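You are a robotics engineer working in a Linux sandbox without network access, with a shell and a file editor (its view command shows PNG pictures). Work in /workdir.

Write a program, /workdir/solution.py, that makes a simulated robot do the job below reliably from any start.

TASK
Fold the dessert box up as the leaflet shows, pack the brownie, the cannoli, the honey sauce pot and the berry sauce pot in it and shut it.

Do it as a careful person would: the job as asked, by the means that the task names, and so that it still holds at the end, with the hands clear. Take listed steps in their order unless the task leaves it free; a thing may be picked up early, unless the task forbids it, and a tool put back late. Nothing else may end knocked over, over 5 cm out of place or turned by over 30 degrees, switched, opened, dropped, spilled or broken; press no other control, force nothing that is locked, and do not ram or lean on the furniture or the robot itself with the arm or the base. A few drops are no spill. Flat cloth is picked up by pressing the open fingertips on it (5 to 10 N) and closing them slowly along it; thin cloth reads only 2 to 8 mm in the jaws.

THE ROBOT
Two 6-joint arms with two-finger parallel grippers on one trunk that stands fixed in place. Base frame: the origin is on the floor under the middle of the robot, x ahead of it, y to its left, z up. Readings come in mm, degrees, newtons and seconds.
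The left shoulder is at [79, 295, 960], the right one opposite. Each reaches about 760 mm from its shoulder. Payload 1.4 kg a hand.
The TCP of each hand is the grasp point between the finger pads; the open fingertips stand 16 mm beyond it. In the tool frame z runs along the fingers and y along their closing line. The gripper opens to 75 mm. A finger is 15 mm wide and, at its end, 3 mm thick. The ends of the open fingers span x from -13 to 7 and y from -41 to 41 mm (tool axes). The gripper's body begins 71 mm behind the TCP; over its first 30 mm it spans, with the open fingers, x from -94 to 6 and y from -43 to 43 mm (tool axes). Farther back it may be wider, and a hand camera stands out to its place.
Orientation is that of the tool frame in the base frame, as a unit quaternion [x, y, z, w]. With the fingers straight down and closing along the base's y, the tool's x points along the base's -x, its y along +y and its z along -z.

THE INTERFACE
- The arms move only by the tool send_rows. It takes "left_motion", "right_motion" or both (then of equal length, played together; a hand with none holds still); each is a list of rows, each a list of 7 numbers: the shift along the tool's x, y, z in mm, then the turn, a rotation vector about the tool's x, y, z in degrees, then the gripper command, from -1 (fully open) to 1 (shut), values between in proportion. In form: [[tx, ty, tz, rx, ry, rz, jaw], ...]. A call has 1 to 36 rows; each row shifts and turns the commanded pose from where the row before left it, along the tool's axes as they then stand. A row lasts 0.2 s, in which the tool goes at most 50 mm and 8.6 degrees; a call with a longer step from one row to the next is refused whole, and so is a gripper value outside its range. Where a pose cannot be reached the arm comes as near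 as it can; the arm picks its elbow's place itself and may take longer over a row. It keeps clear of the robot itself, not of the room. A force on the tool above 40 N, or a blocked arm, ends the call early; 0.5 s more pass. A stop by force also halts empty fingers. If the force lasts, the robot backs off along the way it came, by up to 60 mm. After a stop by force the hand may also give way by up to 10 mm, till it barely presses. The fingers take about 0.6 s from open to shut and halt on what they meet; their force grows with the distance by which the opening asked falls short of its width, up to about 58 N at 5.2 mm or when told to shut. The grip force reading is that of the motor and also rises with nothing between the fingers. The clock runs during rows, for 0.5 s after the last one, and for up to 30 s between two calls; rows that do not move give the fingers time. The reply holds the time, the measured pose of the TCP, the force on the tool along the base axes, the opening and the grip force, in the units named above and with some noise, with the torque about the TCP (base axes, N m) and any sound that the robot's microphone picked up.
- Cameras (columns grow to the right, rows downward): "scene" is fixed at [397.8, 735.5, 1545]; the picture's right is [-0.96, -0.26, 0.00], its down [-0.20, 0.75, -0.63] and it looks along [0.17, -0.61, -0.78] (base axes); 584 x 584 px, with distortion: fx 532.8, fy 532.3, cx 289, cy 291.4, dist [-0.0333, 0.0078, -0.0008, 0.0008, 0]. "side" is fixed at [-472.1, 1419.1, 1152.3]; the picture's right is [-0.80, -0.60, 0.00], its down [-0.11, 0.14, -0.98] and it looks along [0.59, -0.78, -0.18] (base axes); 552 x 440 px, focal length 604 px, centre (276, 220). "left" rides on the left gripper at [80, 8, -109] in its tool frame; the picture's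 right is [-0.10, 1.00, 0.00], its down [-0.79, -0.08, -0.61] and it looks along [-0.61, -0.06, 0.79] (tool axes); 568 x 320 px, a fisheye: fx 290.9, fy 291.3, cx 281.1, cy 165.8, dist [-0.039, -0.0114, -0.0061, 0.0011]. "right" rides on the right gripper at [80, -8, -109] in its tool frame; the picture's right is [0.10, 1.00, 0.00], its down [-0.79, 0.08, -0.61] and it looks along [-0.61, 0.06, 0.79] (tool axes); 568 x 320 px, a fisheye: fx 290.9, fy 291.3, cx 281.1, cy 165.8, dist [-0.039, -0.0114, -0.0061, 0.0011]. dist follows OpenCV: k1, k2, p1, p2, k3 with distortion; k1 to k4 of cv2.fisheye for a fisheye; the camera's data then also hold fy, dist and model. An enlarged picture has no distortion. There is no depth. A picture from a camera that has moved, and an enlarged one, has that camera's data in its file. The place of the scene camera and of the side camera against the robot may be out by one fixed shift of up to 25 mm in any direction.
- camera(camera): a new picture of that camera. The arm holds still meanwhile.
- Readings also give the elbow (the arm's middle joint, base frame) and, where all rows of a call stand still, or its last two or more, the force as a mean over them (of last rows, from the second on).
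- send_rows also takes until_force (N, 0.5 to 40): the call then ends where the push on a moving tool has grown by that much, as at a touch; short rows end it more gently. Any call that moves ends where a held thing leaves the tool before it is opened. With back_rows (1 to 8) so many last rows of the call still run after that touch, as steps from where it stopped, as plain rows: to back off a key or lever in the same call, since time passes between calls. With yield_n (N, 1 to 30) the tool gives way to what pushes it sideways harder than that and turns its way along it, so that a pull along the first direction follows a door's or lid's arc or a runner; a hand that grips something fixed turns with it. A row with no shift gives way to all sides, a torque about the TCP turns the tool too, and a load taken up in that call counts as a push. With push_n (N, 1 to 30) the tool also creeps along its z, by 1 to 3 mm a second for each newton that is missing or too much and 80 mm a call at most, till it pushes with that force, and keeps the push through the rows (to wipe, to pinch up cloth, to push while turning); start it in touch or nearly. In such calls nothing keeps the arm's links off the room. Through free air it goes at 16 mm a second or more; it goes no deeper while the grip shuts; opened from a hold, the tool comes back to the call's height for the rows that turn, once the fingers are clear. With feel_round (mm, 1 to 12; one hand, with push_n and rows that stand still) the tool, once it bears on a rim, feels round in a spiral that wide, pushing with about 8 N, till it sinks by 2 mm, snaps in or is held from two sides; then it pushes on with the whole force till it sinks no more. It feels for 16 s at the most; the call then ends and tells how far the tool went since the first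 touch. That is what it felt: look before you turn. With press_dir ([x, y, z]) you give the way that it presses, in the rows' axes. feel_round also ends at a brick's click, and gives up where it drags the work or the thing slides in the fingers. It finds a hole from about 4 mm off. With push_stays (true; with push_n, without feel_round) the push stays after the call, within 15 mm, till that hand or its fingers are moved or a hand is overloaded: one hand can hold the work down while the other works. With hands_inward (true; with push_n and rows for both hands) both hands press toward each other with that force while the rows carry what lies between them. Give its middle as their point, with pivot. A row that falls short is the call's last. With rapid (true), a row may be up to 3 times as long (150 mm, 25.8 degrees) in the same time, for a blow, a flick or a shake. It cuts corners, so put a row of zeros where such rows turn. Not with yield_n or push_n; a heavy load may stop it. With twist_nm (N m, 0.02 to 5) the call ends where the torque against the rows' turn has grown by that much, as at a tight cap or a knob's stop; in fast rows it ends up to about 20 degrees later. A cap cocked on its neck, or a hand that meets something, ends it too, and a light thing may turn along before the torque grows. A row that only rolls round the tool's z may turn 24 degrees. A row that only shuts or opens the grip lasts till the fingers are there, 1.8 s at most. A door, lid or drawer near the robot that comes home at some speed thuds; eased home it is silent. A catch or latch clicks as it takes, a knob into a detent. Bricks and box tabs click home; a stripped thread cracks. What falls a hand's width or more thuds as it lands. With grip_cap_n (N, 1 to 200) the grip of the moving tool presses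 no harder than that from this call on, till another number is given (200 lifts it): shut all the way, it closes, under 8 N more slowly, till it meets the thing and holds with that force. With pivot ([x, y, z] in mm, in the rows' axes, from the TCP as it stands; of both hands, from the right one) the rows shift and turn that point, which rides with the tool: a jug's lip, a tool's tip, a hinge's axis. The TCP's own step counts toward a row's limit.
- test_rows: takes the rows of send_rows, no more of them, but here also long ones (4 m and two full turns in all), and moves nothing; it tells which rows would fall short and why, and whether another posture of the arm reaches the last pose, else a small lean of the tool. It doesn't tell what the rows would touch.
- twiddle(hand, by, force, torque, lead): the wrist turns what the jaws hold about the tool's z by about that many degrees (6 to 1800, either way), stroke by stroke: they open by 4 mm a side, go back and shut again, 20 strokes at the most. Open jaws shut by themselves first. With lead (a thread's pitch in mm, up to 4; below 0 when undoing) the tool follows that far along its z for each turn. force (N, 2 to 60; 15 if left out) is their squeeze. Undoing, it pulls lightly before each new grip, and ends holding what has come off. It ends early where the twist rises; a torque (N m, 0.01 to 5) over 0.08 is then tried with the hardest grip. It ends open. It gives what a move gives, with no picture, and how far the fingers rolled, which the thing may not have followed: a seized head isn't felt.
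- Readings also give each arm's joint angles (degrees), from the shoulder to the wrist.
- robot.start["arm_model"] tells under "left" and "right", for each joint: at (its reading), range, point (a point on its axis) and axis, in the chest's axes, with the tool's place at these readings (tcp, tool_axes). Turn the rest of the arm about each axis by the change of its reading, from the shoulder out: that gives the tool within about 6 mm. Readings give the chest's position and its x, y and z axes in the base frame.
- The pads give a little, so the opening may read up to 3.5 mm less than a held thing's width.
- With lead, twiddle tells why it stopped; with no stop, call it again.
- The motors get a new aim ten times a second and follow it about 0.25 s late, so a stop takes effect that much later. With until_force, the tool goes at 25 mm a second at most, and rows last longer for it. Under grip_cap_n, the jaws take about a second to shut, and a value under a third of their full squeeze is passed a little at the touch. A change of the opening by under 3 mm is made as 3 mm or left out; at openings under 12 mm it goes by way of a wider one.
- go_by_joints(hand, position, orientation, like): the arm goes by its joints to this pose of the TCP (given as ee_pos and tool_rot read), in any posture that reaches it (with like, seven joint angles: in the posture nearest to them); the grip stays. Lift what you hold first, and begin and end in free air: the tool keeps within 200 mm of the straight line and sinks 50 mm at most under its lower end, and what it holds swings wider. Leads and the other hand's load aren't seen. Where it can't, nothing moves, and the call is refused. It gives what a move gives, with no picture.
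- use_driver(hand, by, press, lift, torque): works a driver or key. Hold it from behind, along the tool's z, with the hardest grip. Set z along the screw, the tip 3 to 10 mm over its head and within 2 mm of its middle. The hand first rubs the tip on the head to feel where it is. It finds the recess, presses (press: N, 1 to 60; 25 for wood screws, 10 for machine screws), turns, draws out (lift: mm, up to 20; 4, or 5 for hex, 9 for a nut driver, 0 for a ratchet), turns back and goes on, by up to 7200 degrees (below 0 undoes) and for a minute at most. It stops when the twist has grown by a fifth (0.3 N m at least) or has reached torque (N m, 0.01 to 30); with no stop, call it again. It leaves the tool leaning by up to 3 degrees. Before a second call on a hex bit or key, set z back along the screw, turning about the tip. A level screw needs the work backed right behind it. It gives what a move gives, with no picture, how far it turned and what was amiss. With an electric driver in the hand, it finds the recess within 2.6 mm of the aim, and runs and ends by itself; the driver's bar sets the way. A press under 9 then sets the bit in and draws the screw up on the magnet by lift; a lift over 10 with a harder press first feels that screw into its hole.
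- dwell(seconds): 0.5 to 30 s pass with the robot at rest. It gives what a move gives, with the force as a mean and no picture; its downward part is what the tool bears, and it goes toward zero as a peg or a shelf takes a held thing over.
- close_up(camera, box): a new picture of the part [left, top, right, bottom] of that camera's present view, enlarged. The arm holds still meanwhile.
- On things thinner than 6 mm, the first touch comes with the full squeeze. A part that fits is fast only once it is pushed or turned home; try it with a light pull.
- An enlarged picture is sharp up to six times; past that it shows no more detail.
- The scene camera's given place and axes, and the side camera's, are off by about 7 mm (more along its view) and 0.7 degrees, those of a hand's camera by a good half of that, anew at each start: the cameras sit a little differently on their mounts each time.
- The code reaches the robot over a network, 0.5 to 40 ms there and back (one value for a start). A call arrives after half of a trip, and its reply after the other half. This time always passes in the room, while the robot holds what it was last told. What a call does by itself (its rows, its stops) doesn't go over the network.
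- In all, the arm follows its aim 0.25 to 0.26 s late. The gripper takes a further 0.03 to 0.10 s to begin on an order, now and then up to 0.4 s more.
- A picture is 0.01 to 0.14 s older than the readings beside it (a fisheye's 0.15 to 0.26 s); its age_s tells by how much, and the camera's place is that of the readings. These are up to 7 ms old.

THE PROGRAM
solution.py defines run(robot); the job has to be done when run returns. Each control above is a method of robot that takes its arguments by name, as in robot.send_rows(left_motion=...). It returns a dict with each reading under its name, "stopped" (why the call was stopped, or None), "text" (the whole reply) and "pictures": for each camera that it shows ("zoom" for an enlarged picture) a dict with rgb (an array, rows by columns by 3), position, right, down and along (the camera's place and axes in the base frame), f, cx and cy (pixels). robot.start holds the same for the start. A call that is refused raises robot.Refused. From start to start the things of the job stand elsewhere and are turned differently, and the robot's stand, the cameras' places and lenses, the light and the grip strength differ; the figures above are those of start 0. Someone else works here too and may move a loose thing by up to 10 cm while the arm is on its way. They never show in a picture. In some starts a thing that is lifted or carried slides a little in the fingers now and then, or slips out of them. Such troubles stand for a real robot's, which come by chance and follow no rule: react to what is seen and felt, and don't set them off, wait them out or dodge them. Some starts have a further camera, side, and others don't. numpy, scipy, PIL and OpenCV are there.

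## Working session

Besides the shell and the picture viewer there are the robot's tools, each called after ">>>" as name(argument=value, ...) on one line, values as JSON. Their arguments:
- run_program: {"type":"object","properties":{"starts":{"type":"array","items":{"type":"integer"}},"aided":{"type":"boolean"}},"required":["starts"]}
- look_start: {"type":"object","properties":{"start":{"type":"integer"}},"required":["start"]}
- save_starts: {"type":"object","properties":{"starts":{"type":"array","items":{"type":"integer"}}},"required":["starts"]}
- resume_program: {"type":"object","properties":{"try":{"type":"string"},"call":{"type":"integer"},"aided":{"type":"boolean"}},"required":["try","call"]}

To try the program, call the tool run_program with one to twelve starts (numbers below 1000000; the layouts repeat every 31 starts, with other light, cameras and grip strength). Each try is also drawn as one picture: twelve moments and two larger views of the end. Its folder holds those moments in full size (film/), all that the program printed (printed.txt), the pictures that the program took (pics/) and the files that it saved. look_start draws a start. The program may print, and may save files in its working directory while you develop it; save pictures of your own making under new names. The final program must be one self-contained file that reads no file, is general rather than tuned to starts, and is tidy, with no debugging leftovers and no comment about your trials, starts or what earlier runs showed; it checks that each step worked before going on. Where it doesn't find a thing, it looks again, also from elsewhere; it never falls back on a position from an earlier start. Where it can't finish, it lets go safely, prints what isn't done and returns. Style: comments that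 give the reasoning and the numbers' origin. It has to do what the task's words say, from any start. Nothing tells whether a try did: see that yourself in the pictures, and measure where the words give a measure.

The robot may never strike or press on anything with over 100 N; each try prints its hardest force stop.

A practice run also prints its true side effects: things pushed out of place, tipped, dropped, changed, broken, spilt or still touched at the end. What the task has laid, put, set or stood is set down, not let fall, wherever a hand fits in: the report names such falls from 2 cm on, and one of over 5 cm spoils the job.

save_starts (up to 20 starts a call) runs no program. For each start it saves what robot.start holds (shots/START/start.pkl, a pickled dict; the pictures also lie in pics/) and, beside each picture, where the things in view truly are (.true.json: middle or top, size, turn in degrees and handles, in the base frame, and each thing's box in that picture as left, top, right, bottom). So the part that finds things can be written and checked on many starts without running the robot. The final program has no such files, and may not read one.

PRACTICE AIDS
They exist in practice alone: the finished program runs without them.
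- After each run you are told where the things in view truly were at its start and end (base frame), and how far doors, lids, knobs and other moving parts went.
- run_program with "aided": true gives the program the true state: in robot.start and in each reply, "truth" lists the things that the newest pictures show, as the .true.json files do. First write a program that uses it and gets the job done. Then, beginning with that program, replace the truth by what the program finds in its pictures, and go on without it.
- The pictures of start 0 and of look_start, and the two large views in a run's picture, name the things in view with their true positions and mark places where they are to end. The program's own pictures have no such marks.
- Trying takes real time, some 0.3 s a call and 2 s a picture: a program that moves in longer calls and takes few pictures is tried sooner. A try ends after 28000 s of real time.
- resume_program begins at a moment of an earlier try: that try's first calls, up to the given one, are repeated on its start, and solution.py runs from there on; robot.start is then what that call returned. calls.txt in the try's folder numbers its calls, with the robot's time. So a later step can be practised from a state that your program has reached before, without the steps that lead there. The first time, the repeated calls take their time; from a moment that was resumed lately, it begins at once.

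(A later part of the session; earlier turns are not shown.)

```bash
        self.travel(right, above)
        self.move({right: [(press[0] + 14 * Z, press[1], 0)]}, 120)
        p = press[0] - 0.8 * (right.pose()[0] - press[0]) * [1, 1, 0]      # make up for what the soft joints missed
        self.move({right: [(p, press[1], 0), (p, *press[1:])]}, 50)
        if box.angles['back'] < 30:
            above, around, pinch, up, down = swing_parts(box, swing)
            self.travel(left, above[0])
            self.move({left: around}, 100)
            self.move({left: pinch}, 60, wait=3, grip_cap_n=200)
            if not 1 < left.width < 7:
                raise Failed('the pinch has missed the tuck flap')
            self.move({left: up}, 150)
            self.dwell(3)
            self.move({left: down}, 170)
            self.let_go(left, 60, 75)
            self.expect({'back': 44, 'flap': 62})
            self.sense(['back', 'flap'])
        parts = over_parts(self.box, over)
        self.travel(left, parts[0][0])
        self.move({left: parts[1] + parts[2]}, 150)
        self.push(left, parts[3:8], 120, 18)
        self.dwell(7)
        self.move({left: parts[8]}, 150)
        self.let_go(right, 0, 60)
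        self.expect({'back': 97, 'left back ear': -39, 'right back ear': -39})

    # ------------------------------------------------------------ the side walls

    def holder(self, arm):
        """The hand and the wall that hold the box while this arm works on its own side."""
        return self.other(arm), 'front' if arm is self.right else 'right'

    def plan_ear(self, arm, wall, box, beside):
        options = ([(abs(roll + 30) / 30 + abs(tilt - 30) / 5 + abs(last + 80) / 10, (-65, last, tilt, roll, roll + more))
                    for roll in (0, 30, -30, 60) for more in (30, 0) for tilt in (25, 35) for last in (-80, -60)]
                   if wall == 'front' else [(0, (first, -20, 50, *rolls)) for first in (-80, -100) for rolls in ((90, 30), (90, 60), (60, 60))])
        box = box.folded({'front': 85})
        return self.choose(arm, options, lambda o: sum(ear_parts(box, arm, wall, o)[:3], []), beside, box, UPPER + ['back'])

    def plan_sweep(self, arm, box, beside):
        options = [(abs(abs(a) - 10) / 10, (k, a)) for k in (1, -1) for a in (0, 10, -10, 20, -20, 30, -30)]

        def path(option):
            parts = sweep_parts(box, arm, option)
            return [parts[1][0]] + ends(parts)[:-1]
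        return self.choose(arm, options, path, beside, box.folded({'back': 88}), UPPER)

    def arrange_for_flap(self, arm, angle):
        def work(box, beside):
            plans = [self.plan_sweep(arm, box, beside)]
            for wall in ('back', 'front'):
                if plans[-1].score > -30 and box.angles['%s %s ear' % (arm.name, wall)] < 60:
                    plans.append(self.plan_ear(arm, wall, box, beside))
            return together(*plans)
        self.arrange(FOR_FLAP[arm.name], work, *self.holder(arm), angle)

    def fold_ear(self, arm, wall):
        """A loose front wall is held at 85 meanwhile: upright, its ear would wedge on the side flap."""
        self.arrange_for_flap(arm, 90 if self.locked else 85)
        above, behind, push, away = ear_parts(self.box, arm, wall, self.best(self.plan_ear(arm, wall, self.box, self.beside(arm))))
        self.travel(arm, above[0])
        self.move({arm: behind}, 150)
        self.move({arm: push}, 100)
        self.dwell(5)
        self.move({arm: away}, 200)
        self.expect({'%s %s ear' % (arm.name, wall): 85})

    def lift_side(self, arm):
        """The holder tips the box, so that a fingertip gets under the side flap."""
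        self.arrange_for_flap(arm, 91 if self.locked else 87)
        grip, box = self.grip, self.box
        parts = sweep_parts(box, arm, self.best(self.plan_sweep(arm, box, self.beside(arm))))
        self.travel(arm, parts[0][0])
        self.move({grip.arm: [grip.pose(box, 91, lift=lift) for lift in (0, 25, 55)]}, 80)
        self.move({arm: parts[1]}, 100)
        self.move({grip.arm: [grip.pose(box, 91, lift=25), grip.pose(box, 91, 2), grip.pose(box, 91, 19)], arm: parts[2]}, 70, wait=1)
        self.box = grip.locate(box)
        parts = sweep_parts(self.box, arm, self.best(self.plan_sweep(arm, box, self.beside(arm))))
        self.move({arm: parts[3]}, 100)
        self.push(arm, parts[4:8], 120, 10)
        self.dwell(3)
        self.move({arm: parts[8]}, 170)
        self.expect({arm.name + ' outer': 48, arm.name + ' top': 52, arm.name + ' inner': 6})

    def plan_roll(self, arm, box, beside):
        options = [(abs(a - 35) / 8 + abs(t - 30) / 10 + abs(x) / 10, (a, t, x)) for a in (35, 45) for t in (20, 30, 40) for x in (0, -10)]
        return self.choose(arm, options, lambda o: ends(roll_parts(box, arm, o)) + [palm(box, arm, 95, 24, -6, 9)],
                           beside, box.folded({'back': 90}), UPPER)

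    def roll_side(self, arm):
        """Roll the inner wall down and press on the fold: its two tabs click home at about 25 N."""
        self.arrange(FOR_ROLL[arm.name], partial(self.plan_roll, arm), *self.holder(arm), 90 if self.locked else 94)
        box, name, self.clicks = self.box, arm.name, 0
        parts = roll_parts(box, arm, self.best(self.plan_roll(arm, box, self.beside(arm))))
        self.travel(arm, parts[0][0])
        self.move({arm: parts[1]}, 120, grip_cap_n=200)
        self.push(arm, parts[2:4], 120, 12)
        self.move({arm: parts[4]}, 50)
        for _ in range(4):      # the tabs scrape over the floor; lifting a little between squeezes frees them
            self.move({arm: parts[5]}, 60, wait=3)
            if arm.width < 11.5:
                break
        p, R = arm.pose()
        on = partial(palm, box, arm, arm.side * box.local(p + R @ [6, 0, -45])[1])
        try:
            for path in ([on(4, -3, 0), on(24, -4, 0)], [on(24, -5, 34)], [on(32, -7, 34)]):
                if self.clicks < 2:
                    self.move({arm: path}, 45, wait=3, grip_cap_n=10)
            p, R = on(0, 0, 34)[:2]
            self.move({arm: [on(0, 0, 34, 5), (p - 85 * R[:, 2] + 15 * Z, R, 34)]}, 150)
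        finally:
            if self.clicks >= 2:
                self.locked.add(name)
                self.expect({name + ' ' + part: 90 for part in ('outer', 'top', 'inner', 'front ear', 'back ear')})

    def fold_side(self, arm):
        name = arm.name
        ears, flap = [name + ' front ear', name + ' back ear'], [name + ' outer', name + ' top', name + ' inner']

        def attempt():
            for ear, wall in zip(ears, ('front', 'back')):
                self.until(self.folds(ear, 60), partial(self.fold_ear, arm, wall), [ear, 'back'])
            self.until(lambda: sum(self.box.angles[crease] for crease in flap) > 75, partial(self.lift_side, arm), flap)
            self.roll_side(arm)
        self.until(lambda: name in self.locked, attempt, flap)

    # ------------------------------------------------------------ packing

    def plan_lean(self, box, beside):
        options = [(abs(towards + 55) / 10 + abs(tilt - 65) / 10, (towards, tilt, roll))
                   for towards in (-55, -45, -65) for tilt in (65, 55, 75) for roll in (0, 30, -30)]
        return self.choose(self.left, options, lambda o: ends(lean_parts(box, o)), beside, box.folded({'lid': -32}), ['left top', 'left wing', 'flap'])

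    def lean_lid(self):
        """The tuck flap hangs over the box, in the way of the wrist; so the lid is leant back for packing."""
        arm = self.left
        self.arrange(FOR_ROLL['left'], self.plan_lean, *self.holder(arm))
        parts = lean_parts(self.box, self.best(self.plan_lean(self.box, self.beside(arm))))
        self.travel(arm, parts[0][0])
        self.move({arm: parts[1]}, 120)
        self.push(arm, parts[2:5], 80, 8)
        self.dwell(5)
        self.move({arm: parts[5]}, 120)
        self.expect({'lid': -18})

    def plan_packing(self, box, _):
        return together(*(self.choose(self.right, [(0, 15)], lambda tilt: pack_path(box, name, tilt, ware.width + 10), None, box, UPPER)
                          for name, ware in WARES.items() if name not in self.packed))

    def plan_pick(self, name, foot, yaw):
        """Tilted much as the thing will be set down. The cannoli's long side and a side of the
        brownie lie along `heading`."""
        arm, away = self.right, azimuth(foot - self.right.points[0])
        if name == 'cannoli':
            options = [(abs(lean + 16) / 5 + abs(tilt - 12) / 10, (heading, tilt, lean))
                       for heading in (yaw, yaw + 180) for lean in (-8, -16, -24, -30) for tilt in (0, 12, 24)]
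        elif name == 'brownie':
            options = [(abs(tilt - 32) / 4, (yaw + 90 * k, tilt, 0)) for k in range(4) for tilt in (24, 32, 40)]
        else:
            options = [(abs(tilt - 17) / 4 + abs(aside) / 30, (away + aside, tilt, 0))
                       for aside in (0, -30, 30, -60, 60, -90, 90) for tilt in (7, 17, 27, 35)]
        return self.choose(arm, options, lambda o: [clasp(foot + up * Z, *o, 70) for up in (75, 0)], None, self.box, things=False)

    def pack(self, name):
        arm, ware = self.right, WARES[name]
        if not self.packed or self.grip:
            self.arrange(FOR_PACKING, self.plan_packing)
        gap, (foot, yaw) = 46 if name == 'cannoli' else 70, self.find(name)
        self.park(self.left)
        for _ in range(4):      # till the thing is seen, from close by, where the hand has come for it
            option, before = self.best(self.plan_pick(name, foot, yaw)), (foot, yaw)
            self.travel(arm, clasp(foot + 75 * Z, *option, gap))
            foot, yaw = self.find(name, arm)
            if np.linalg.norm(foot - before[0]) < 15:
                break
        turned = (yaw - before[1] + 45) % 90 - 45 if 'pot' not in name else 0
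        at = lambda up, gap: clasp(foot + up * Z, option[0] + turned, *option[1:], gap)
        self.move({arm: [at(45, gap), at(24, gap)]}, 120)
        self.settle(arm)
        self.move({arm: [at(4, gap)]}, 60)
        self.settle(arm)
        self.move({arm: [at(0, gap)]}, 30)
        self.move({arm: [at(0, 0)]}, wait=9, grip_cap_n=ware.squeeze)
        width = arm.width
        if not ware.width - 9 < width < ware.width + 9:
            raise Failed('the jaws are %.0f mm wide on the %s' % (width, name))
        arm.load = np.array([(x * (ware.length - ware.width) / 2, 0, -6, ware.width / 2) for x in (-1, 0, 1)])
        self.move({arm: [at(80, 0)]}, 100)
        above, *way, low, down = pack_path(self.box, name, option[1], 0)
        self.travel(arm, above)
        self.settle(arm)
        self.move({arm: way}, 80)
        self.settle(arm)
        self.move({arm: [low]}, 50)
        self.settle(arm)
        self.move({arm: [down, (down[0] - 2 * Z, *down[1:])]}, 25, wait=1)
        if arm.width < width - 6:
            raise Failed('the %s has slipped out' % name)
        arm.load = arm.load[:0]
        self.packed.add(name)
        self.move({arm: [(down[0] + up * Z, down[1], width + 11) for up in (-1.5, -1, -0.5, 0)]}, 25, wait=1)
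        self.move({arm: [(p, R, width + 11) for p, R, *_ in [(down[0] + 25 * Z, down[1]), *way, above]]}, 90)

    # ------------------------------------------------------------ the lid

    def plan_wing(self, arm, box, beside):
        options = [(abs(tilt - 70) / 8 + abs(aside) / 8, (tilt, aside)) for tilt in (70, 62, 78) for aside in (15, 0, -15)]
        return self.choose(arm, options, lambda o: ends(wing_parts(box, arm, o)), beside, box, ['flap'])

    def fold_wing(self, arm):
        self.arrange(FOR_ROLL['left'] if arm is self.left else FOR_SHUTTING, partial(self.plan_wing, arm), *self.holder(arm))
        parts = wing_parts(self.box, arm, self.best(self.plan_wing(arm, self.box, self.beside(arm))))
        self.travel(arm, parts[0][0])
        self.move({arm: parts[1]}, 120)
        self.settle(arm, 3)
        self.push(arm, parts[2:6], 100, 10)
        self.move({arm: parts[6]}, 80, wait=3, grip_cap_n=200)
        self.move({arm: parts[7]}, 60)
        self.dwell(6)
        self.move({arm: parts[8]}, 120)
        self.expect({arm.name + ' wing': 102, 'lid': 0})

    def plan_lower(self, box):
        return self.choose(self.left, [(abs(a + 30) / 10, a) for a in (-15, -30, -45)], lambda a: ends(lower_parts(box, a)))

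    def plan_shut(self, box):
        """Plans of the left hand for the flap, and of the right for backing the box."""
        work = self.choose(self.left, [(abs(a + 20) / 10, (k, a)) for k in (1, -1) for a in (-15, -30)], lambda o: ends(shut_parts(box, o)))
        if work.score < -30:
            return work, work
        options = [(abs(towards - 105) / 15 + abs(tilt - 45) / 15 + abs(roll + 45) / 45, (towards, tilt, roll))
                   for towards in (90, 75, 105) for tilt in (30, 45, 60) for roll in (0, 45, -45)]
        return work, self.choose(self.right, options, lambda o: [back_stop(box, o, 25, up=38), back_stop(box, o, 15), back_stop(box, o, 0, 5)],
                                 Sweep(self.left, work.sweep.steps[1:10]), box, ['lid', 'right wing', 'right outer'])

    def arrange_for_lid(self):
        def work(box, _):
            plans = [self.plan_lower(box)] if box.angles['lid'] < 28 else []
            return min(plans + list(self.plan_shut(box.folded({'lid': max(38, box.angles['lid'])}))), key=lambda plan: plan.score)
        self.arrange(FOR_SHUTTING, work)

    def lower_lid(self):
        self.arrange_for_lid()
        arm = self.left
        above, over, down, away = lower_parts(self.box, self.best(self.plan_lower(self.box)))
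        self.park(self.right)
        self.travel(arm, above[0])
        self.move({arm: over}, 100)
        self.settle(arm, 3)
        self.move({arm: down}, 60)
        self.dwell(4)
        self.move({arm: away}, 80)
        self.expect({'lid': 38, 'flap': 68})

    def shut_lid(self):
        left, right, box = *self.arms, self.box
        work, stop = self.plan_shut(box)
        parts, behind = shut_parts(box, self.best(work)), partial(back_stop, box, self.best(stop))
        self.travel(right, behind(25, up=38))
        self.move({right: [behind(15)]}, 100)
        self.settle(right, 3)
        self.move({right: [behind(4)]}, 50)
        self.travel(left, parts[0][0])
        self.move({left: parts[1]}, 100)
        self.settle(left)
        onward, extra = box.R @ rot(-Y, 62) @ X, np.zeros(6)
        for part, force in zip(parts[2:9], (0.5, 2.5, 5, 5, 5, 5, 5)):
            self.move({left: [(*step[:3], step[3] + extra) for step in part], right: [behind(0, force)]}, 50, wait=1)
            extra[:3] += 0.6 * onward * (left.missing() @ onward)
        self.move({left: parts[9], right: [behind(), behind(12)]}, 50)
        self.move({left: parts[10]}, 50)
        self.dwell(5)
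        self.move({left: parts[11]}, 80)
        self.move({right: [behind(25, up=38)]}, 100)
        self.expect({'lid': 90, 'flap': 90, 'left wing': 92, 'right wing': 92})

    # ------------------------------------------------------------ all of it

    def steps(self):
        """What is to be done, in order: each as its name and a function."""
        def step(done, attempt, *creases):
            return partial(self.until, done, attempt, creases)
        yield 'finding the blank', step(lambda: self.table, self.look_round)
        yield 'the front wall', step(self.folds('front', 38), self.raise_front, 'front')
        yield 'the tuck flap', step(self.folds('flap', 52), self.raise_flap, 'flap')
        yield 'the back wall', step(self.folds('back', 87), self.raise_back, 'back', 'lid', 'left back ear', 'right back ear')
        for arm in self.arms[::-1]:
            yield 'the %s wall' % arm.name, partial(self.fold_side, arm)
        yield 'leaning the lid back', step(lambda: self.box.angles['lid'] < -10, self.lean_lid, 'lid')
        for name in WARES:
            yield 'packing the ' + name, step(partial(self.packed.__contains__, name), partial(self.pack, name))
        for arm in self.arms:
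            yield 'the %s wing' % arm.name, step(self.folds(arm.name + ' wing', 94), partial(self.fold_wing, arm), arm.name + ' wing', 'lid')
        yield 'lowering the lid', step(self.folds('lid', 28), self.lower_lid, 'lid', 'flap')
        yield 'shutting the lid', step(self.folds('lid', 85), self.shut_lid, 'lid', 'flap')

    def finish(self):
        """Let go of everything and take the hands away."""
        for action in (self.release, self.free_hands, partial(self.park, self.left), partial(self.park, self.right)):
            try:
                action()
            except (Failed, self.robot.Refused) as why:
                print('taking the hands away:', why)


def run(robot):
    job = Job(robot)
    steps = list(job.steps())
    for i, (name, step) in enumerate(steps):
        try:
            step()
        except (Failed, robot.Refused) as why:
            print('Stopped (%s). Not done: %s.' % (why, ', '.join(name for name, _ in steps[i:])))
            break
    else:
        print('The box is folded, packed and shut.')
    job.finish()
E
cat > fake.py <<'E'
"""Ideal kinematic stand-in: fake.py [v] starts... ; catches reach and planning errors."""
exec(open('/workdir/dev/env.py').read())
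from scipy.spatial.transform import Rotation as Rot
import traceback,os
V='v' in sys.argv
STIFF_REAL=STIFF
class R:
    class Refused(Exception): pass
    def __init__(s,st): s.start=st; s.a={h:Arm(h,st) for h in SIDES}; s.r=dict(st); s.r['text']='time_s'; s.r['stopped']=None; s.n=0
    def send_rows(s,**k):
        s.r=dict(s.r); s.n+=1; s.r['text']=''; fr=sys._getframe(); names=[]
        while fr: names.append(fr.f_code.co_name); fr=fr.f_back
        where=[n for n in names if n not in('send_rows','send','move','swing','push')][:2]
        for h,a in s.a.items():
            rows=k.get(h+'_motion')
            if not rows: continue
            p=np.array(s.r[h+'_ee_pos']); Q=from_quat(s.r[h+'_tool_rot']); n=len(rows); assert n<=36
            for w in rows:
                assert np.linalg.norm(w[:3])<=50 and np.linalg.norm(w[3:6])<=8.6
                p=p+Q@w[:3]; Q=Q@turn(w[3:6]); q=a.solve(p+16*Q[:,2],Q,a.q)
                if q is None: print('  FAKE unreachable',h,where)
                else: a.q=q
                if where[0]=='travel':
                    sw=Sweep(a,[(a.q,20,NO_FORCE)]); J=s.job; d=(sw.to_box(J.box),sw.to_room(J.table),sw.to_arm(resting(J.other(getattr(J,h))))+10)
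                    if min(d)<0 and s.warn!=s.n: s.warn=s.n; print('  FAKE travel',h,where,np.round(d))
            s.r[h+'_ee_pos']=list(p); s.r[h+'_tool_rot']=list(Rot.from_matrix(Q).as_quat()); s.r[h+'_joint angles']=list(np.insert(a.q,2,0)); w=(1-rows[-1][6])*37.5
            if w<1:
                if 'take' in names: w=2.2 if sys._getframe(3).f_locals['grip'].wall=='front' else 9
                elif 'curl' in names: w=[55,55,3,3,3][min(4,sys._getframe(3).f_locals.get('count',0))]
                elif 'pack' in names: w=WARES[[f for f in traceback.walk_stack(None) if f[0].f_code.co_name=='pack'][0][0].f_locals['name']].width
                elif s.job.grip and s.job.grip.arm.name==h or 'raise_back' in names or 'raise_front' in names: w=2.2
            s.r[h+'_grip_width']=w
            if 'roll_side' in names and k.get('grip_cap_n')==10: s.r['text']='click click'
        s.r['time_s']+=0.2*n+0.5; return s.r
    warn=0
    def go_by_joints(s,**k): return s.r
    def dwell(s,seconds): s.r['time_s']+=seconds; return s.r
Arm.missing=lambda s:np.zeros(3)
Arm.pose=lambda s:s.true(s.goal)[:2]
EDGE=[340,190,240,190,240,240,240,290,190,190,190,290,290,290,340,190,290,340,240,240,290,240,340,240,190,240,290,240,290,290,240]
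def fake_table(s,box):
    st=start(s); T=things(s); vs=[View(st['pictures'][c]) for c in ('scene','left','right')]; vs=[v for v in vs if fit_camera(v,box)]
    blue=np.any([sort_colours(from_above(v),v.parting)[0] for v in vs],0)
    c,h,br=[np.array(T[k]['centre'][:2]) for k in('cannoli','honey sauce pot','brownie')]; yaw=T['cannoli']['yaw']; u=np.array([-sin(yaw),cos(yaw)]); u*=np.sign(u@(h-c)); mid=c+u*112
    x,y=GRID[...,0],GRID[...,1]; d=GRID[...,:2]-mid; board=(np.abs(d@u)<154)&(np.abs(d@[u[1],-u[0]])<74); e=EDGE[s%31]
    blue=(blue|((x<e+390)&(y>mid[1]-100)&(y<box.p[1]+330))|((x<e+330)&(y>-300))|((x<e+490)&(y>mid[1]+150)&(y<box.p[1]+200)))&~board&(x>=e)
    return Table(blue,box)
class FJ(Job):
    def look_round(s):
        t=things(s.no)['dessert box']; s.box=Box((*t['centre'][:2],t['yaw']+90)); s.move({a:[parked(a)] for a in s.arms},240); s.table=fake_table(s.no,s.box)
    def sense(s,creases=()):
        if s.box.angles['back']>92: s.expect({'back':89})
    def find(s,name,hand=None):
        t=things(s.no)[name]; return np.array([*t['centre'][:2],752.]),t['yaw']
    def site(s,liked,rate):
        t=time.time(); sc={}
        def r(b): v=rate(b); sc[tuple(b.place)]=v[0]; return v
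        out=Job.site(s,liked,r); v=sc[tuple(out[0])]; room=s.table.room_for(s.box.at(out[0]))
        if V or v<2 or room<10 or np.abs(out[0]-s.box.place).max()>1: s.log.append('%s(%d,%d,%d):%.0f/%.0f n%d'%(s.stepname,*out[0],v,room,len(sc)))
        return out
    def best(s,plan):
        if plan.score<0: s.log.append('[%s %.0f]'%(sys._getframe(1).f_code.co_name,plan.score))
        return Job.best(s,plan)
    def take(s,g): s.log.append(g.arm.name[0].upper()); Job.take(s,g)
    def route(s,place):
        w=Job.route(s,place); m=min(map(s.table.room_for,w))
        if m<2 and sys._getframe(1).f_code.co_name=='carry': s.log.append('{route %.0f}'%m)
        return w
def go(no):
    r=R(start(no)); r.job=j=FJ(r); j.no=no; j.log=[]; t=time.time()
    for name,step in j.steps():
        j.stepname=''.join(w[0] for w in name.split() if w!='the')
        try: step()
        except Failed as e: j.log.append('FAILED %s: %s'%(name,e)); break
    j.finish(); print(no,'%ds %dcpu'%(r.r['time_s'],time.time()-t),*j.log,flush=True)
if __name__=='__main__':
    for a in sys.argv[1:]:
        if a!='v': go(int(a))
E
cd ..; export OMP_NUM_THREADS=1 OPENBLAS_NUM_THREADS=1; python3 dev/fake.py 21 2>&1 | tail -30
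```

```text
21 501s 28cpu tf(370,146,50):16/45 n3 rw(480,215,-22):9/77 n40 R L rw(410,130,5):11/90 n2 R pb(415,50,27):20/32 n3 R rw(435,110,-20):19/95 n2 L L
```

```bash
cd /workdir; ls; ls dev; wc dev/c*.py; cat dev/c0_core.py
```

```text
__pycache__
dev
mk.sh
pics
runs
shots
solution.py
start0
base.py
c0_core.py
c1_box.py
c2_flat.py
c3_plan.py
c4_paths.py
c5_see.py
c6_job.py
cal14.pkl
cal17.pkl
cal19.pkl
cal21.pkl
cal25.pkl
ck
dbg.py
env.py
fake.py
fit19.pkl
fit25.pkl
kin.py
lay.py
lf.py
lg.py
lock
old
pack1.py
rect.py
  450  3029 20945 dev/c0_core.py
  106   736  5211 dev/c1_box.py
  149  1113  8006 dev/c2_flat.py
  205  1310  9570 dev/c3_plan.py
  277  2685 16424 dev/c4_paths.py
   96   607  5170 dev/c5_see.py
  544  3284 28253 dev/c6_job.py
 1827 12764 93579 total
"""Fold the dessert box, pack it and shut it.

Lengths are in mm, angles in degrees and forces in N. The arms are soft and their readings some
degrees off, so they are first calibrated against the flat blank, and forces are made by aiming
beyond the goal. The box is too light to stay put: one hand holds it while the other folds, and
it is slid to wherever both reach best. After each fold, a model of the box is fitted to the
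pictures, and a fold that has not taken is made again.
"""
import re
from collections import namedtuple
from functools import partial
from itertools import product

import cv2
import numpy as np
from scipy.ndimage import map_coordinates
from scipy.optimize import least_squares
from scipy.sparse.csgraph import dijkstra
from scipy.spatial.distance import cdist

X, Y, Z = np.eye(3)
SIDES = {'left': 1, 'right': -1}
TABLE = 740.0      # height of the table top; the hands are calibrated against what lies on it
CARD = 2.8         # thickness of the board


class Failed(Exception):
    """A step could not be brought to its end."""


# ---------------------------------------------------------------- geometry

def unit(v):
    v = np.asarray(v, float)
    return v / np.linalg.norm(v)


def cross(a, b):
    a, b = np.asarray(a, float), np.asarray(b, float)
    return a[..., [1, 2, 0]] * b[..., [2, 0, 1]] - a[..., [2, 0, 1]] * b[..., [1, 2, 0]]


def turn(w):
    """Rotation matrix of a rotation vector in degrees."""
    return cv2.Rodrigues(np.radians(np.asarray(w, float)))[0]


def rot(axis, deg):
    return turn(unit(axis) * deg)


def rotvec(R):
    """Rotation vector in degrees of a rotation matrix."""
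    v = np.array([R[2, 1] - R[1, 2], R[0, 2] - R[2, 0], R[1, 0] - R[0, 1]]) / 2
    s, c = np.sqrt(v @ v), (np.trace(R) - 1) / 2
    if s < 1e-6:
        return np.degrees(v if c > 0 else cv2.Rodrigues(R)[0].ravel())
    return np.degrees(v * np.arctan2(s, c) / s)


def from_quat(q):
    x, y, z, w = unit(q)
    return np.array([[1 - 2 * (y * y + z * z), 2 * (x * y - z * w), 2 * (x * z + y * w)],
                     [2 * (x * y + z * w), 1 - 2 * (x * x + z * z), 2 * (y * z - x * w)],
                     [2 * (x * z - y * w), 2 * (y * z + x * w), 1 - 2 * (x * x + y * y)]])


def axes(z, x):
    """Tool orientation with the fingers along z and their straight edge towards x."""
    z, x = unit(z), np.asarray(x, float)
    x = unit(x - z * (x @ z))
    return np.column_stack([x, cross(z, x), z])


def sin(deg):
    return np.sin(np.radians(deg))


def cos(deg):
    return np.cos(np.radians(deg))


def azimuth(v):
    return np.degrees(np.arctan2(v[1], v[0]))


DOWN = axes(-Z, -X)


def leaning(towards, tilt, roll=0):
    """Tool orientation whose fingers point down and by `tilt` to this azimuth; unrolled, the
    camera is on the side that the fingers point away from."""
    return rot(Z, towards) @ rot(Y, -tilt) @ rot(Z, roll) @ DOWN


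def astride(out, tilt, side, along=0):
    """Tool orientation whose jaws close in the upright plane through `out`. The fingers point
    down, by `tilt` against `out` and by `along` out of that plane; `side` is that of the camera."""
    axis = cross(Z, out)
    return rot(axis, tilt) @ rot(out, along) @ axes(-Z, side * axis)


# ---------------------------------------------------------------- arms

JOINTS = [0, 1, 3, 4, 5, 6]     # the readings list seven joints, of which the third is fixed
TIP = 16.0                      # the fingertips stand this far beyond the TCP
# A joint rests short of its aim by friction / stiffness (degrees); the aim leads it by as much.
SLACK = np.array([0.3, 1.6, 0.95, 1.2, 0.95, 1.0])
# Stiffness of the joints (N m / rad), from how far they give under a known push.
STIFF = np.array([80, 80, 80, 10, 10, 10.0])
MOST_LEAD = 15  # degrees; from about 20 on the robot takes the arm for blocked
NO_FORCE = np.zeros(6)
FLEX = 0.1      # the links give by this share more, which the motors' readings do not show
# Unknown errors of an arm and their likely size: six joint zeros (degrees), shift (mm) and turn
# of the whole arm against the table, shift and turn of the camera on its mount.
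ERRORS = np.array([2, 2, 2, 3, 3, 3, 15, 15, 10, .7, .7, 2, 3, 3, 3, .4, .4, .4])
MIDDLE = np.array([400, 100, TABLE])    # the point that this turn is about


class Arm:
    """Kinematics of one arm. Poses are those of the point midway between the fingertips."""

    def __init__(self, name, start):
        self.name, self.side = name, SIDES[name]
        model = start['arm_model'][name]
        chest, origin = np.array(start['chest axes']).T, np.array(start['chest position'])
        self.at = np.array(model['at'])[JOINTS]
        self.limits = np.array(model['range'])[JOINTS]
        self.points = np.array(model['point'])[JOINTS] @ chest.T + origin
        self.axes = np.array([unit(chest @ a) for a in np.array(model['axis'])[JOINTS]])
        tool = chest @ np.array(model['tool_axes']).T
        self.R0 = axes(tool[:, 2], tool[:, 0])
        self.p0 = chest @ model['tcp'] + origin + TIP * self.R0[:, 2]
        self.errors = np.zeros(len(ERRORS))
        self.read(start)
        camera, (p, R) = View(start['pictures'][name]), self.reading
        self.mount = R.T @ (camera.p - p), R.T @ camera.R
        self.aim = self.reading         # the commanded pose, which the rows shift and turn
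        self.goal = self.q.copy()       # where the joints are meant to be
        self.way = np.zeros(6)          # the way each joint last went
        self.trim = np.zeros(6)         # what the readings have shown to be missing in the aim
        self.force = np.zeros(6)
        self.gap = self.width
        self.lost = False               # whether the robot has changed the commanded pose
        self.load = np.zeros((0, 4))    # balls that fill what the hand carries

    def read(self, reply):
        R = from_quat(reply[self.name + '_tool_rot'])
        self.reading = np.array(reply[self.name + '_ee_pos']) + TIP * R[:, 2], R
        self.q = np.array(reply[self.name + '_joint angles'], float)[JOINTS]
        self.width = reply[self.name + '_grip_width']
        self.felt = np.array(reply[self.name + '_force'])

    def chain(self, q):
        """Pose as the robot reckons it, with each joint's place and axis."""
        R, t = np.eye(3), np.zeros(3)
        P, A = np.zeros((6, 3)), np.zeros((6, 3))
        for i in range(6):
            P[i], A[i] = R @ self.points[i] + t, R @ self.axes[i]
            R = R @ turn(self.axes[i] * (q[i] - self.at[i]))
            t = P[i] - R @ self.points[i]
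        return R @ self.p0 + t, R @ self.R0, P, A

    def true(self, q, errors=None):
        """The same with the calibrated errors put in."""
        e = self.errors if errors is None else errors
        p, R, P, A = self.chain(q + e[:6])
        W = turn(e[9:12])
        shift = MIDDLE + e[6:9] - W @ MIDDLE
        return W @ p + shift, W @ R, P @ W.T + shift, A @ W.T

    def pose(self):
        return self.true(self.q - FLEX * self.lead(self.q, self.force))[:2]

    def missing(self):
        """The further force that would bring the fingertips from where they are to their goal."""
        p, _, P, A = self.true(self.goal)
        J = cross(A, p - P).T
        return np.linalg.solve(J / (1000 * STIFF) @ J.T + 0.3 * np.eye(3), p - self.pose()[0])

    def solve(self, p, R, q, errors=None):
        """Joint readings that put the fingertips at (p, R), or None if out of range."""
        q = np.array(q, float)
        for _ in range(25):
            p0, R0, P, A = self.true(q, errors)
            miss = np.r_[p - p0, 200 * np.radians(rotvec(R @ R0.T))]
            if np.abs(miss).max() < 0.05:
                return q
            J = np.vstack([cross(A, p0 - P).T, 200 * A.T])
            step = np.degrees(np.linalg.solve(J.T @ J + 25 * np.eye(6), J.T @ miss))
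            q = np.clip(q + step * min(1, 25 / np.abs(step).max()), *self.limits.T)
        return None

    def room(self, q):
        """Degrees left to the nearest joint limit; the stretched elbow counts as one."""
        return min((q - self.limits[:, 0]).min(), (self.limits[:, 1] - q).min(), q[2] - 22)

    def lead(self, q, force):
        """How far the aim must lie beyond the joints for the fingertips to exert this force (N) and
        moment (N mm)."""
        p, _, P, A = self.true(q)
        return np.degrees((cross(A, p - P) @ force[:3] + A @ force[3:]) / 1000 / STIFF)

    def trace(self, path, speed):
        """Joint goals, one for each row, through the poses (p, R[, gap[, force]]) of a path."""
        q, gap, force = self.goal, self.gap, self.force
        p, R = self.true(q)[:2]
        steps = []
        for pose in path:
            p1, R1 = np.asarray(pose[0], float), pose[1]
            gap1 = gap if len(pose) < 3 or pose[2] is None else pose[2]
            force1 = np.r_[pose[3] if len(pose) > 3 else [], np.zeros(6)][:6]
            w = rotvec(R1 @ R.T)
            n = int(np.ceil(max(np.linalg.norm(p1 - p) / (0.2 * speed), np.linalg.norm(w) / min(7, speed / 12),
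                                np.linalg.norm((force1 - force)[:3]) / 5, 1e-6)))
            for t in np.arange(1, n + 1) / n:
                q = self.solve(p + t * (p1 - p), turn(t * w) @ R, q)
                if q is None:
                    raise Failed('the %s arm does not reach %s' % (self.name, np.round(p1)))
                steps.append((q, gap1, force + t * (force1 - force)))
            p, R, gap, force = p1, R1, gap1, force1
        return steps

    def rows(self, steps):
        """Rows that lead the joints to these goals against their friction."""
        rows = []
        for q, gap, force in steps:
            change = q - self.goal
            way = np.where(np.abs(change) > 0.08, np.sign(change), self.way)
            self.trim[way != self.way] = 0
            self.goal, self.way, self.gap, self.force = q, way, gap, force
            lead = (1 + FLEX) * self.lead(q, force)
            aim = q + way * SLACK + self.trim + lead * min(1, MOST_LEAD / (np.linalg.norm(lead) + 1e-6))
            p1, R1 = self.chain(np.clip(aim, self.limits[:, 0] + 2, self.limits[:, 1] - 2))[:2]
            p, R = self.aim
            shift, w = (p1 - TIP * R1[:, 2]) - (p - TIP * R[:, 2]), rotvec(R.T @ R1)
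            n = int(np.ceil(max(np.linalg.norm(shift) / 49, np.linalg.norm(w) / 8.5, 1e-6)))
            for i in range(n):
                rows.append([float(v) for v in (*(R @ turn(w * i / n)).T @ shift / n, *w / n,
                                                np.clip(1 - gap / 37.5, -1, 1))])
            self.aim = p1, R1
        return rows


class Rig:
    """The robot: moves the arms along paths and takes pictures."""

    def __init__(self, robot):
        self.robot = robot
        self.left, self.right = Arm('left', robot.start), Arm('right', robot.start)
        self.arms = (self.left, self.right)
        self.reply = robot.start
        self.clicks = 0

    def other(self, arm):
        return self.right if arm is self.left else self.left

    def send(self, steps, **options):
        """Play steps (joint goals, gap, force) for the arms given."""
        count = max(map(len, steps.values()))
        steps = {arm: s + s[-1:] * (count - len(s)) for arm, s in steps.items()}
        done = resumed = 0
        while done < count:
            rows, index = {arm: [] for arm in steps}, []
            while done + len(set(index)) < count and len(index) < 32:
                i = done + len(set(index))
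                new = {arm: arm.rows([s[i]]) for arm, s in steps.items()}
                most = max(map(len, new.values()))
                for arm, r in new.items():
                    rows[arm] += r + [[0.0] * 6 + r[-1][6:]] * (most - len(r))
                index += [i] * most
            before = {arm: arm.reading for arm in self.arms}
            self.reply = self.robot.send_rows(**{a.name + '_motion': r for a, r in rows.items()}, **options)
            text, stopped = self.reply['text'], self.reply['stopped']
            self.clicks += text.count('click')
            for arm in self.arms:
                arm.read(self.reply)
            done = index[-1] + 1
            short = [arm for arm in rows if arm.name + ' hand out of reach' in text]
            if not stopped and not short:
                continue
            meant = {arm: (arm.goal, arm.gap, arm.force) for arm in self.arms}
            for arm in self.arms if stopped else short:     # the measured pose has become the commanded one
                arm.aim, arm.goal, arm.lost = arm.reading if arm in rows else before[arm], arm.q.copy(), True
                arm.way, arm.trim, arm.force = np.zeros(6), np.zeros(6), np.zeros(6)
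            row = re.search(r'row (\d+).*left the tool', stopped or '')
            if not row or resumed > 3 or any(len(arm.load) for arm in rows):
                raise Failed(stopped or 'out of reach')
            # Card that slides out of the jaws is no fault. Go on from that row; the stop has let
            # both hands go slack, so build their forces up anew.
            done = min(index[min(int(row[1]), len(index)) - 1], count - 1)
            steps = {**{arm: [m] * count for arm, m in meant.items() if m[2].any()}, **steps}
            n = int(max(np.linalg.norm(s[done][2][:3]) for s in steps.values()) / 4) + 1
            steps = {arm: [(*s[done][:2], s[done][2] * (i + 1) / n) for i in range(n)] + s[done + 1:]
                     for arm, s in steps.items()}
            count, done, resumed = n + count - done - 1, 0, resumed + 1

    def regain(self, arm):
        """Command the pose that the hand has, so that the commanded pose is known again."""
        reply, name = self.reply, arm.name
        try:
            self.reply = self.robot.go_by_joints(hand=name, position=reply[name + '_ee_pos'],
                                                 orientation=reply[name + '_tool_rot'],
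                                                 like=reply[name + '_joint angles'])
        except self.robot.Refused:
            return
        arm.aim, arm.goal, arm.way, arm.lost = arm.reading, arm.q.copy(), np.zeros(6), False
        arm.read(self.reply)

    def move(self, paths, speed=200, wait=0, **options):
        """Play a path for each of the arms given; wait adds rows at rest."""
        steps = {arm: arm.trace(path, speed) for arm, path in paths.items()}
        self.send({arm: s + s[-1:] * wait for arm, s in steps.items()}, **options)

    def dwell(self, seconds):
        self.reply = self.robot.dwell(seconds=seconds)
        for arm in self.arms:
            arm.read(self.reply)

    def push(self, arm, paths, speed=100, most=26):
        """Play paths against a spring: each makes up for the force that the last one lacked."""
        extra = np.zeros(6)
        for path in paths:
            path = [(p, R, gap, force + extra) for p, R, gap, force in path]
            path = [(p, R, gap, force * min(1, most / (np.linalg.norm(force[:3]) + 1e-6))) for p, R, gap, force in path]
            self.move({arm: path}, speed)
            extra[:3] += 0.7 * arm.missing()

    def swing(self, arm, goals, gap=None, wait=0):
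        """Go through these joint readings in straight lines in joint space."""
        line = [arm.goal]
        for q in goals:
            n = 1
            while True:     # as few rows as keep each within the robot's limits
                leg = [line[-1] + (q - line[-1]) * t for t in np.arange(n + 1) / n]
                poses = [arm.chain(v)[:2] for v in leg]
                worst = max(max(np.linalg.norm(b[0] - a[0]) / 45, np.linalg.norm(rotvec(b[1] @ a[1].T)) / 8)
                            for a, b in zip(poses, poses[1:]))
                if worst <= 1:
                    break
                n = max(n + 1, int(n * worst))
            line += leg[1:]
        gap = arm.gap if gap is None else gap
        self.send({arm: [(v, gap, NO_FORCE) for v in line[1:] + line[-1:] * wait]})

    def settle(self, arm, within=2):
        """Work the joints that rest off their goal closer to it. Only for a hand in free air."""
        for _ in range(3):
            if np.linalg.norm(arm.true(arm.goal)[0] - arm.pose()[0]) < within:
                return
            miss = arm.goal - arm.q
            way = np.where(np.abs(miss) > 0.15, np.sign(miss), arm.way)
            arm.trim = np.clip(np.where(way == arm.way, arm.trim + 0.8 * miss, 0), -1.5, 1.5)
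            arm.way = way
            self.send({arm: [(arm.goal, arm.gap, arm.force)]})

    def let_go(self, arm, gap, back=70):
        """Open the jaws, creeping back meanwhile so that they come off the card, and draw away."""
        p, R = arm.true(arm.goal)[:2]
        self.move({arm: [(p - d * R[:, 2], R, gap) for d in (1, 2, 3, 4, back)]}, 150)

    def look(self, arm):
        """A picture from this hand's camera, with what is needed to place it."""
        return hand_view(arm, self.robot.camera(camera=arm.name)['pictures'][arm.name])


# ---------------------------------------------------------------- cameras

class View:
    """A picture with the place of its camera; the columns of R are right, down and along."""

    def __init__(self, picture):
        self.rgb = picture['rgb']
        self.p = np.array(picture['position'], float)
        self.R = np.column_stack([picture[k] for k in ('right', 'down', 'along')]).astype(float)
        self.f = np.array([picture['f'], picture.get('fy', picture['f'])])
        self.centre = np.array([picture['cx'], picture['cy']])
        self.dist = picture.get('dist')
        self.fisheye = picture.get('model') == 'fisheye'
        self.smooth = cv2.GaussianBlur(self.rgb.astype(np.float32), (0, 0), 0.7)

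    def project(self, points, place=None):
        p, R = place or (self.p, self.R)
        x, y, z = np.moveaxis((points - p) @ R, -1, 0)
        k = self.dist
        if self.fisheye:
            r = np.hypot(x, y) + 1e-9
            t = np.arctan2(r, z)
            t2 = np.minimum(t, 1.3) ** 2
            s = t * (1 + t2 * (k[0] + t2 * (k[1] + t2 * (k[2] + t2 * k[3])))) / r
            a, b = x * s, y * s
        else:
            z = np.maximum(z, 1e-3)
            a, b = x / z, y / z
            if k is not None:
                r2 = np.minimum(a * a + b * b, 1.5)
                g = 1 + r2 * (k[0] + r2 * (k[1] + r2 * k[4]))
                a, b = (a * g + 2 * k[2] * a * b + k[3] * (r2 + 2 * a * a),
                        b * g + k[2] * (r2 + 2 * b * b) + 2 * k[3] * a * b)
        return np.stack([a, b], -1) * self.f + self.centre

    def inside(self, pixels, margin=3):
        size = np.array(self.rgb.shape[1::-1])
        return ((pixels > margin) & (pixels < size - 1 - margin)).all(-1)

    def colours(self, pixels):
        return np.stack([map_coordinates(self.smooth[..., k], [pixels[..., 1], pixels[..., 0]], order=1)
                         for k in range(3)], -1)


def hand_view(arm, picture):
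    view = View(picture)
    R = view.R @ arm.mount[1].T      # the camera's given place tells where the hand was read to be
    view.arm, view.q = arm, arm.solve(view.p - R @ arm.mount[0], R, arm.q, np.zeros(len(ERRORS)))
    if view.q is None:
        view.q = arm.q.copy()
    view.p, view.R = camera_place(view, arm.errors)
    return view


def camera_place(view, errors):
    p, R = view.arm.true(view.q, errors)[:2]
    return p + R @ (view.arm.mount[0] + errors[12:15]), R @ turn(errors[15:18]) @ view.arm.mount[1]


# ---------------------------------------------------------------- clearance

def hand_balls(gap, side):
    """Balls (x, y, z, radius) that fill the hand, from the fingertips, in tool axes."""
    balls = []
    for s in (-1, 1):
        y = gap / 2
        balls += [(x, s * (y + dy), z, r) for x, dy, z, r in (
            (4, 2, -2, 2.5), (-3, 2, -2, 2.5), (3, 3, -14, 4), (-14, 3, -14, 4), (1, 5, -30, 6), (-13, 5, -30, 6),
            (-27, 5, -30, 6), (-1, 9, -47, 8), (-21, 9, -47, 8), (-41, 9, -47, 8),
            (-5, 14, -67, 12), (-31, 14, -67, 12), (-57, 14, -69, 12), (-84, 14, -74, 10))]
        balls += [(x, s * 30, -93, 15) for x in (-8, -44, -80)]
    balls += [(-8, 0, -93, 15), (-88, 0, -103, 20), (-44, 0, -120, 31), (-44, 0, -155, 31),
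              (10, 4 * side, -148, 7), (35, 5 * side, -146, 7), (60, 6 * side, -143, 7), (90, 8 * side, -138, 21)]
    return np.array(balls, float)


def arm_balls(arm, q, gap):
    """Centres and radii of balls that fill the hand, the wrist and the forearm."""
    p, R, P, A = arm.true(q)
    hand = np.vstack([hand_balls(gap, arm.side), arm.load])
    wrist = P[4] + A[4] * ((P[5] - P[4]) @ A[4])     # where the last two axes meet
    link = [(wrist, 33), (wrist + 0.9 * (P[4] - wrist), 33), (P[3] + 12 * A[3], 35), (P[3] - 12 * A[3], 35)]
    link += [(P[3] + t * (P[2] - P[3]), 32) for t in (0.25, 0.5, 0.75)] + [(P[2], 50)]
    return (np.vstack([hand[:, :3] @ R.T + p, [c for c, _ in link]]), np.r_[hand[:, 3], [r for _, r in link]])
```

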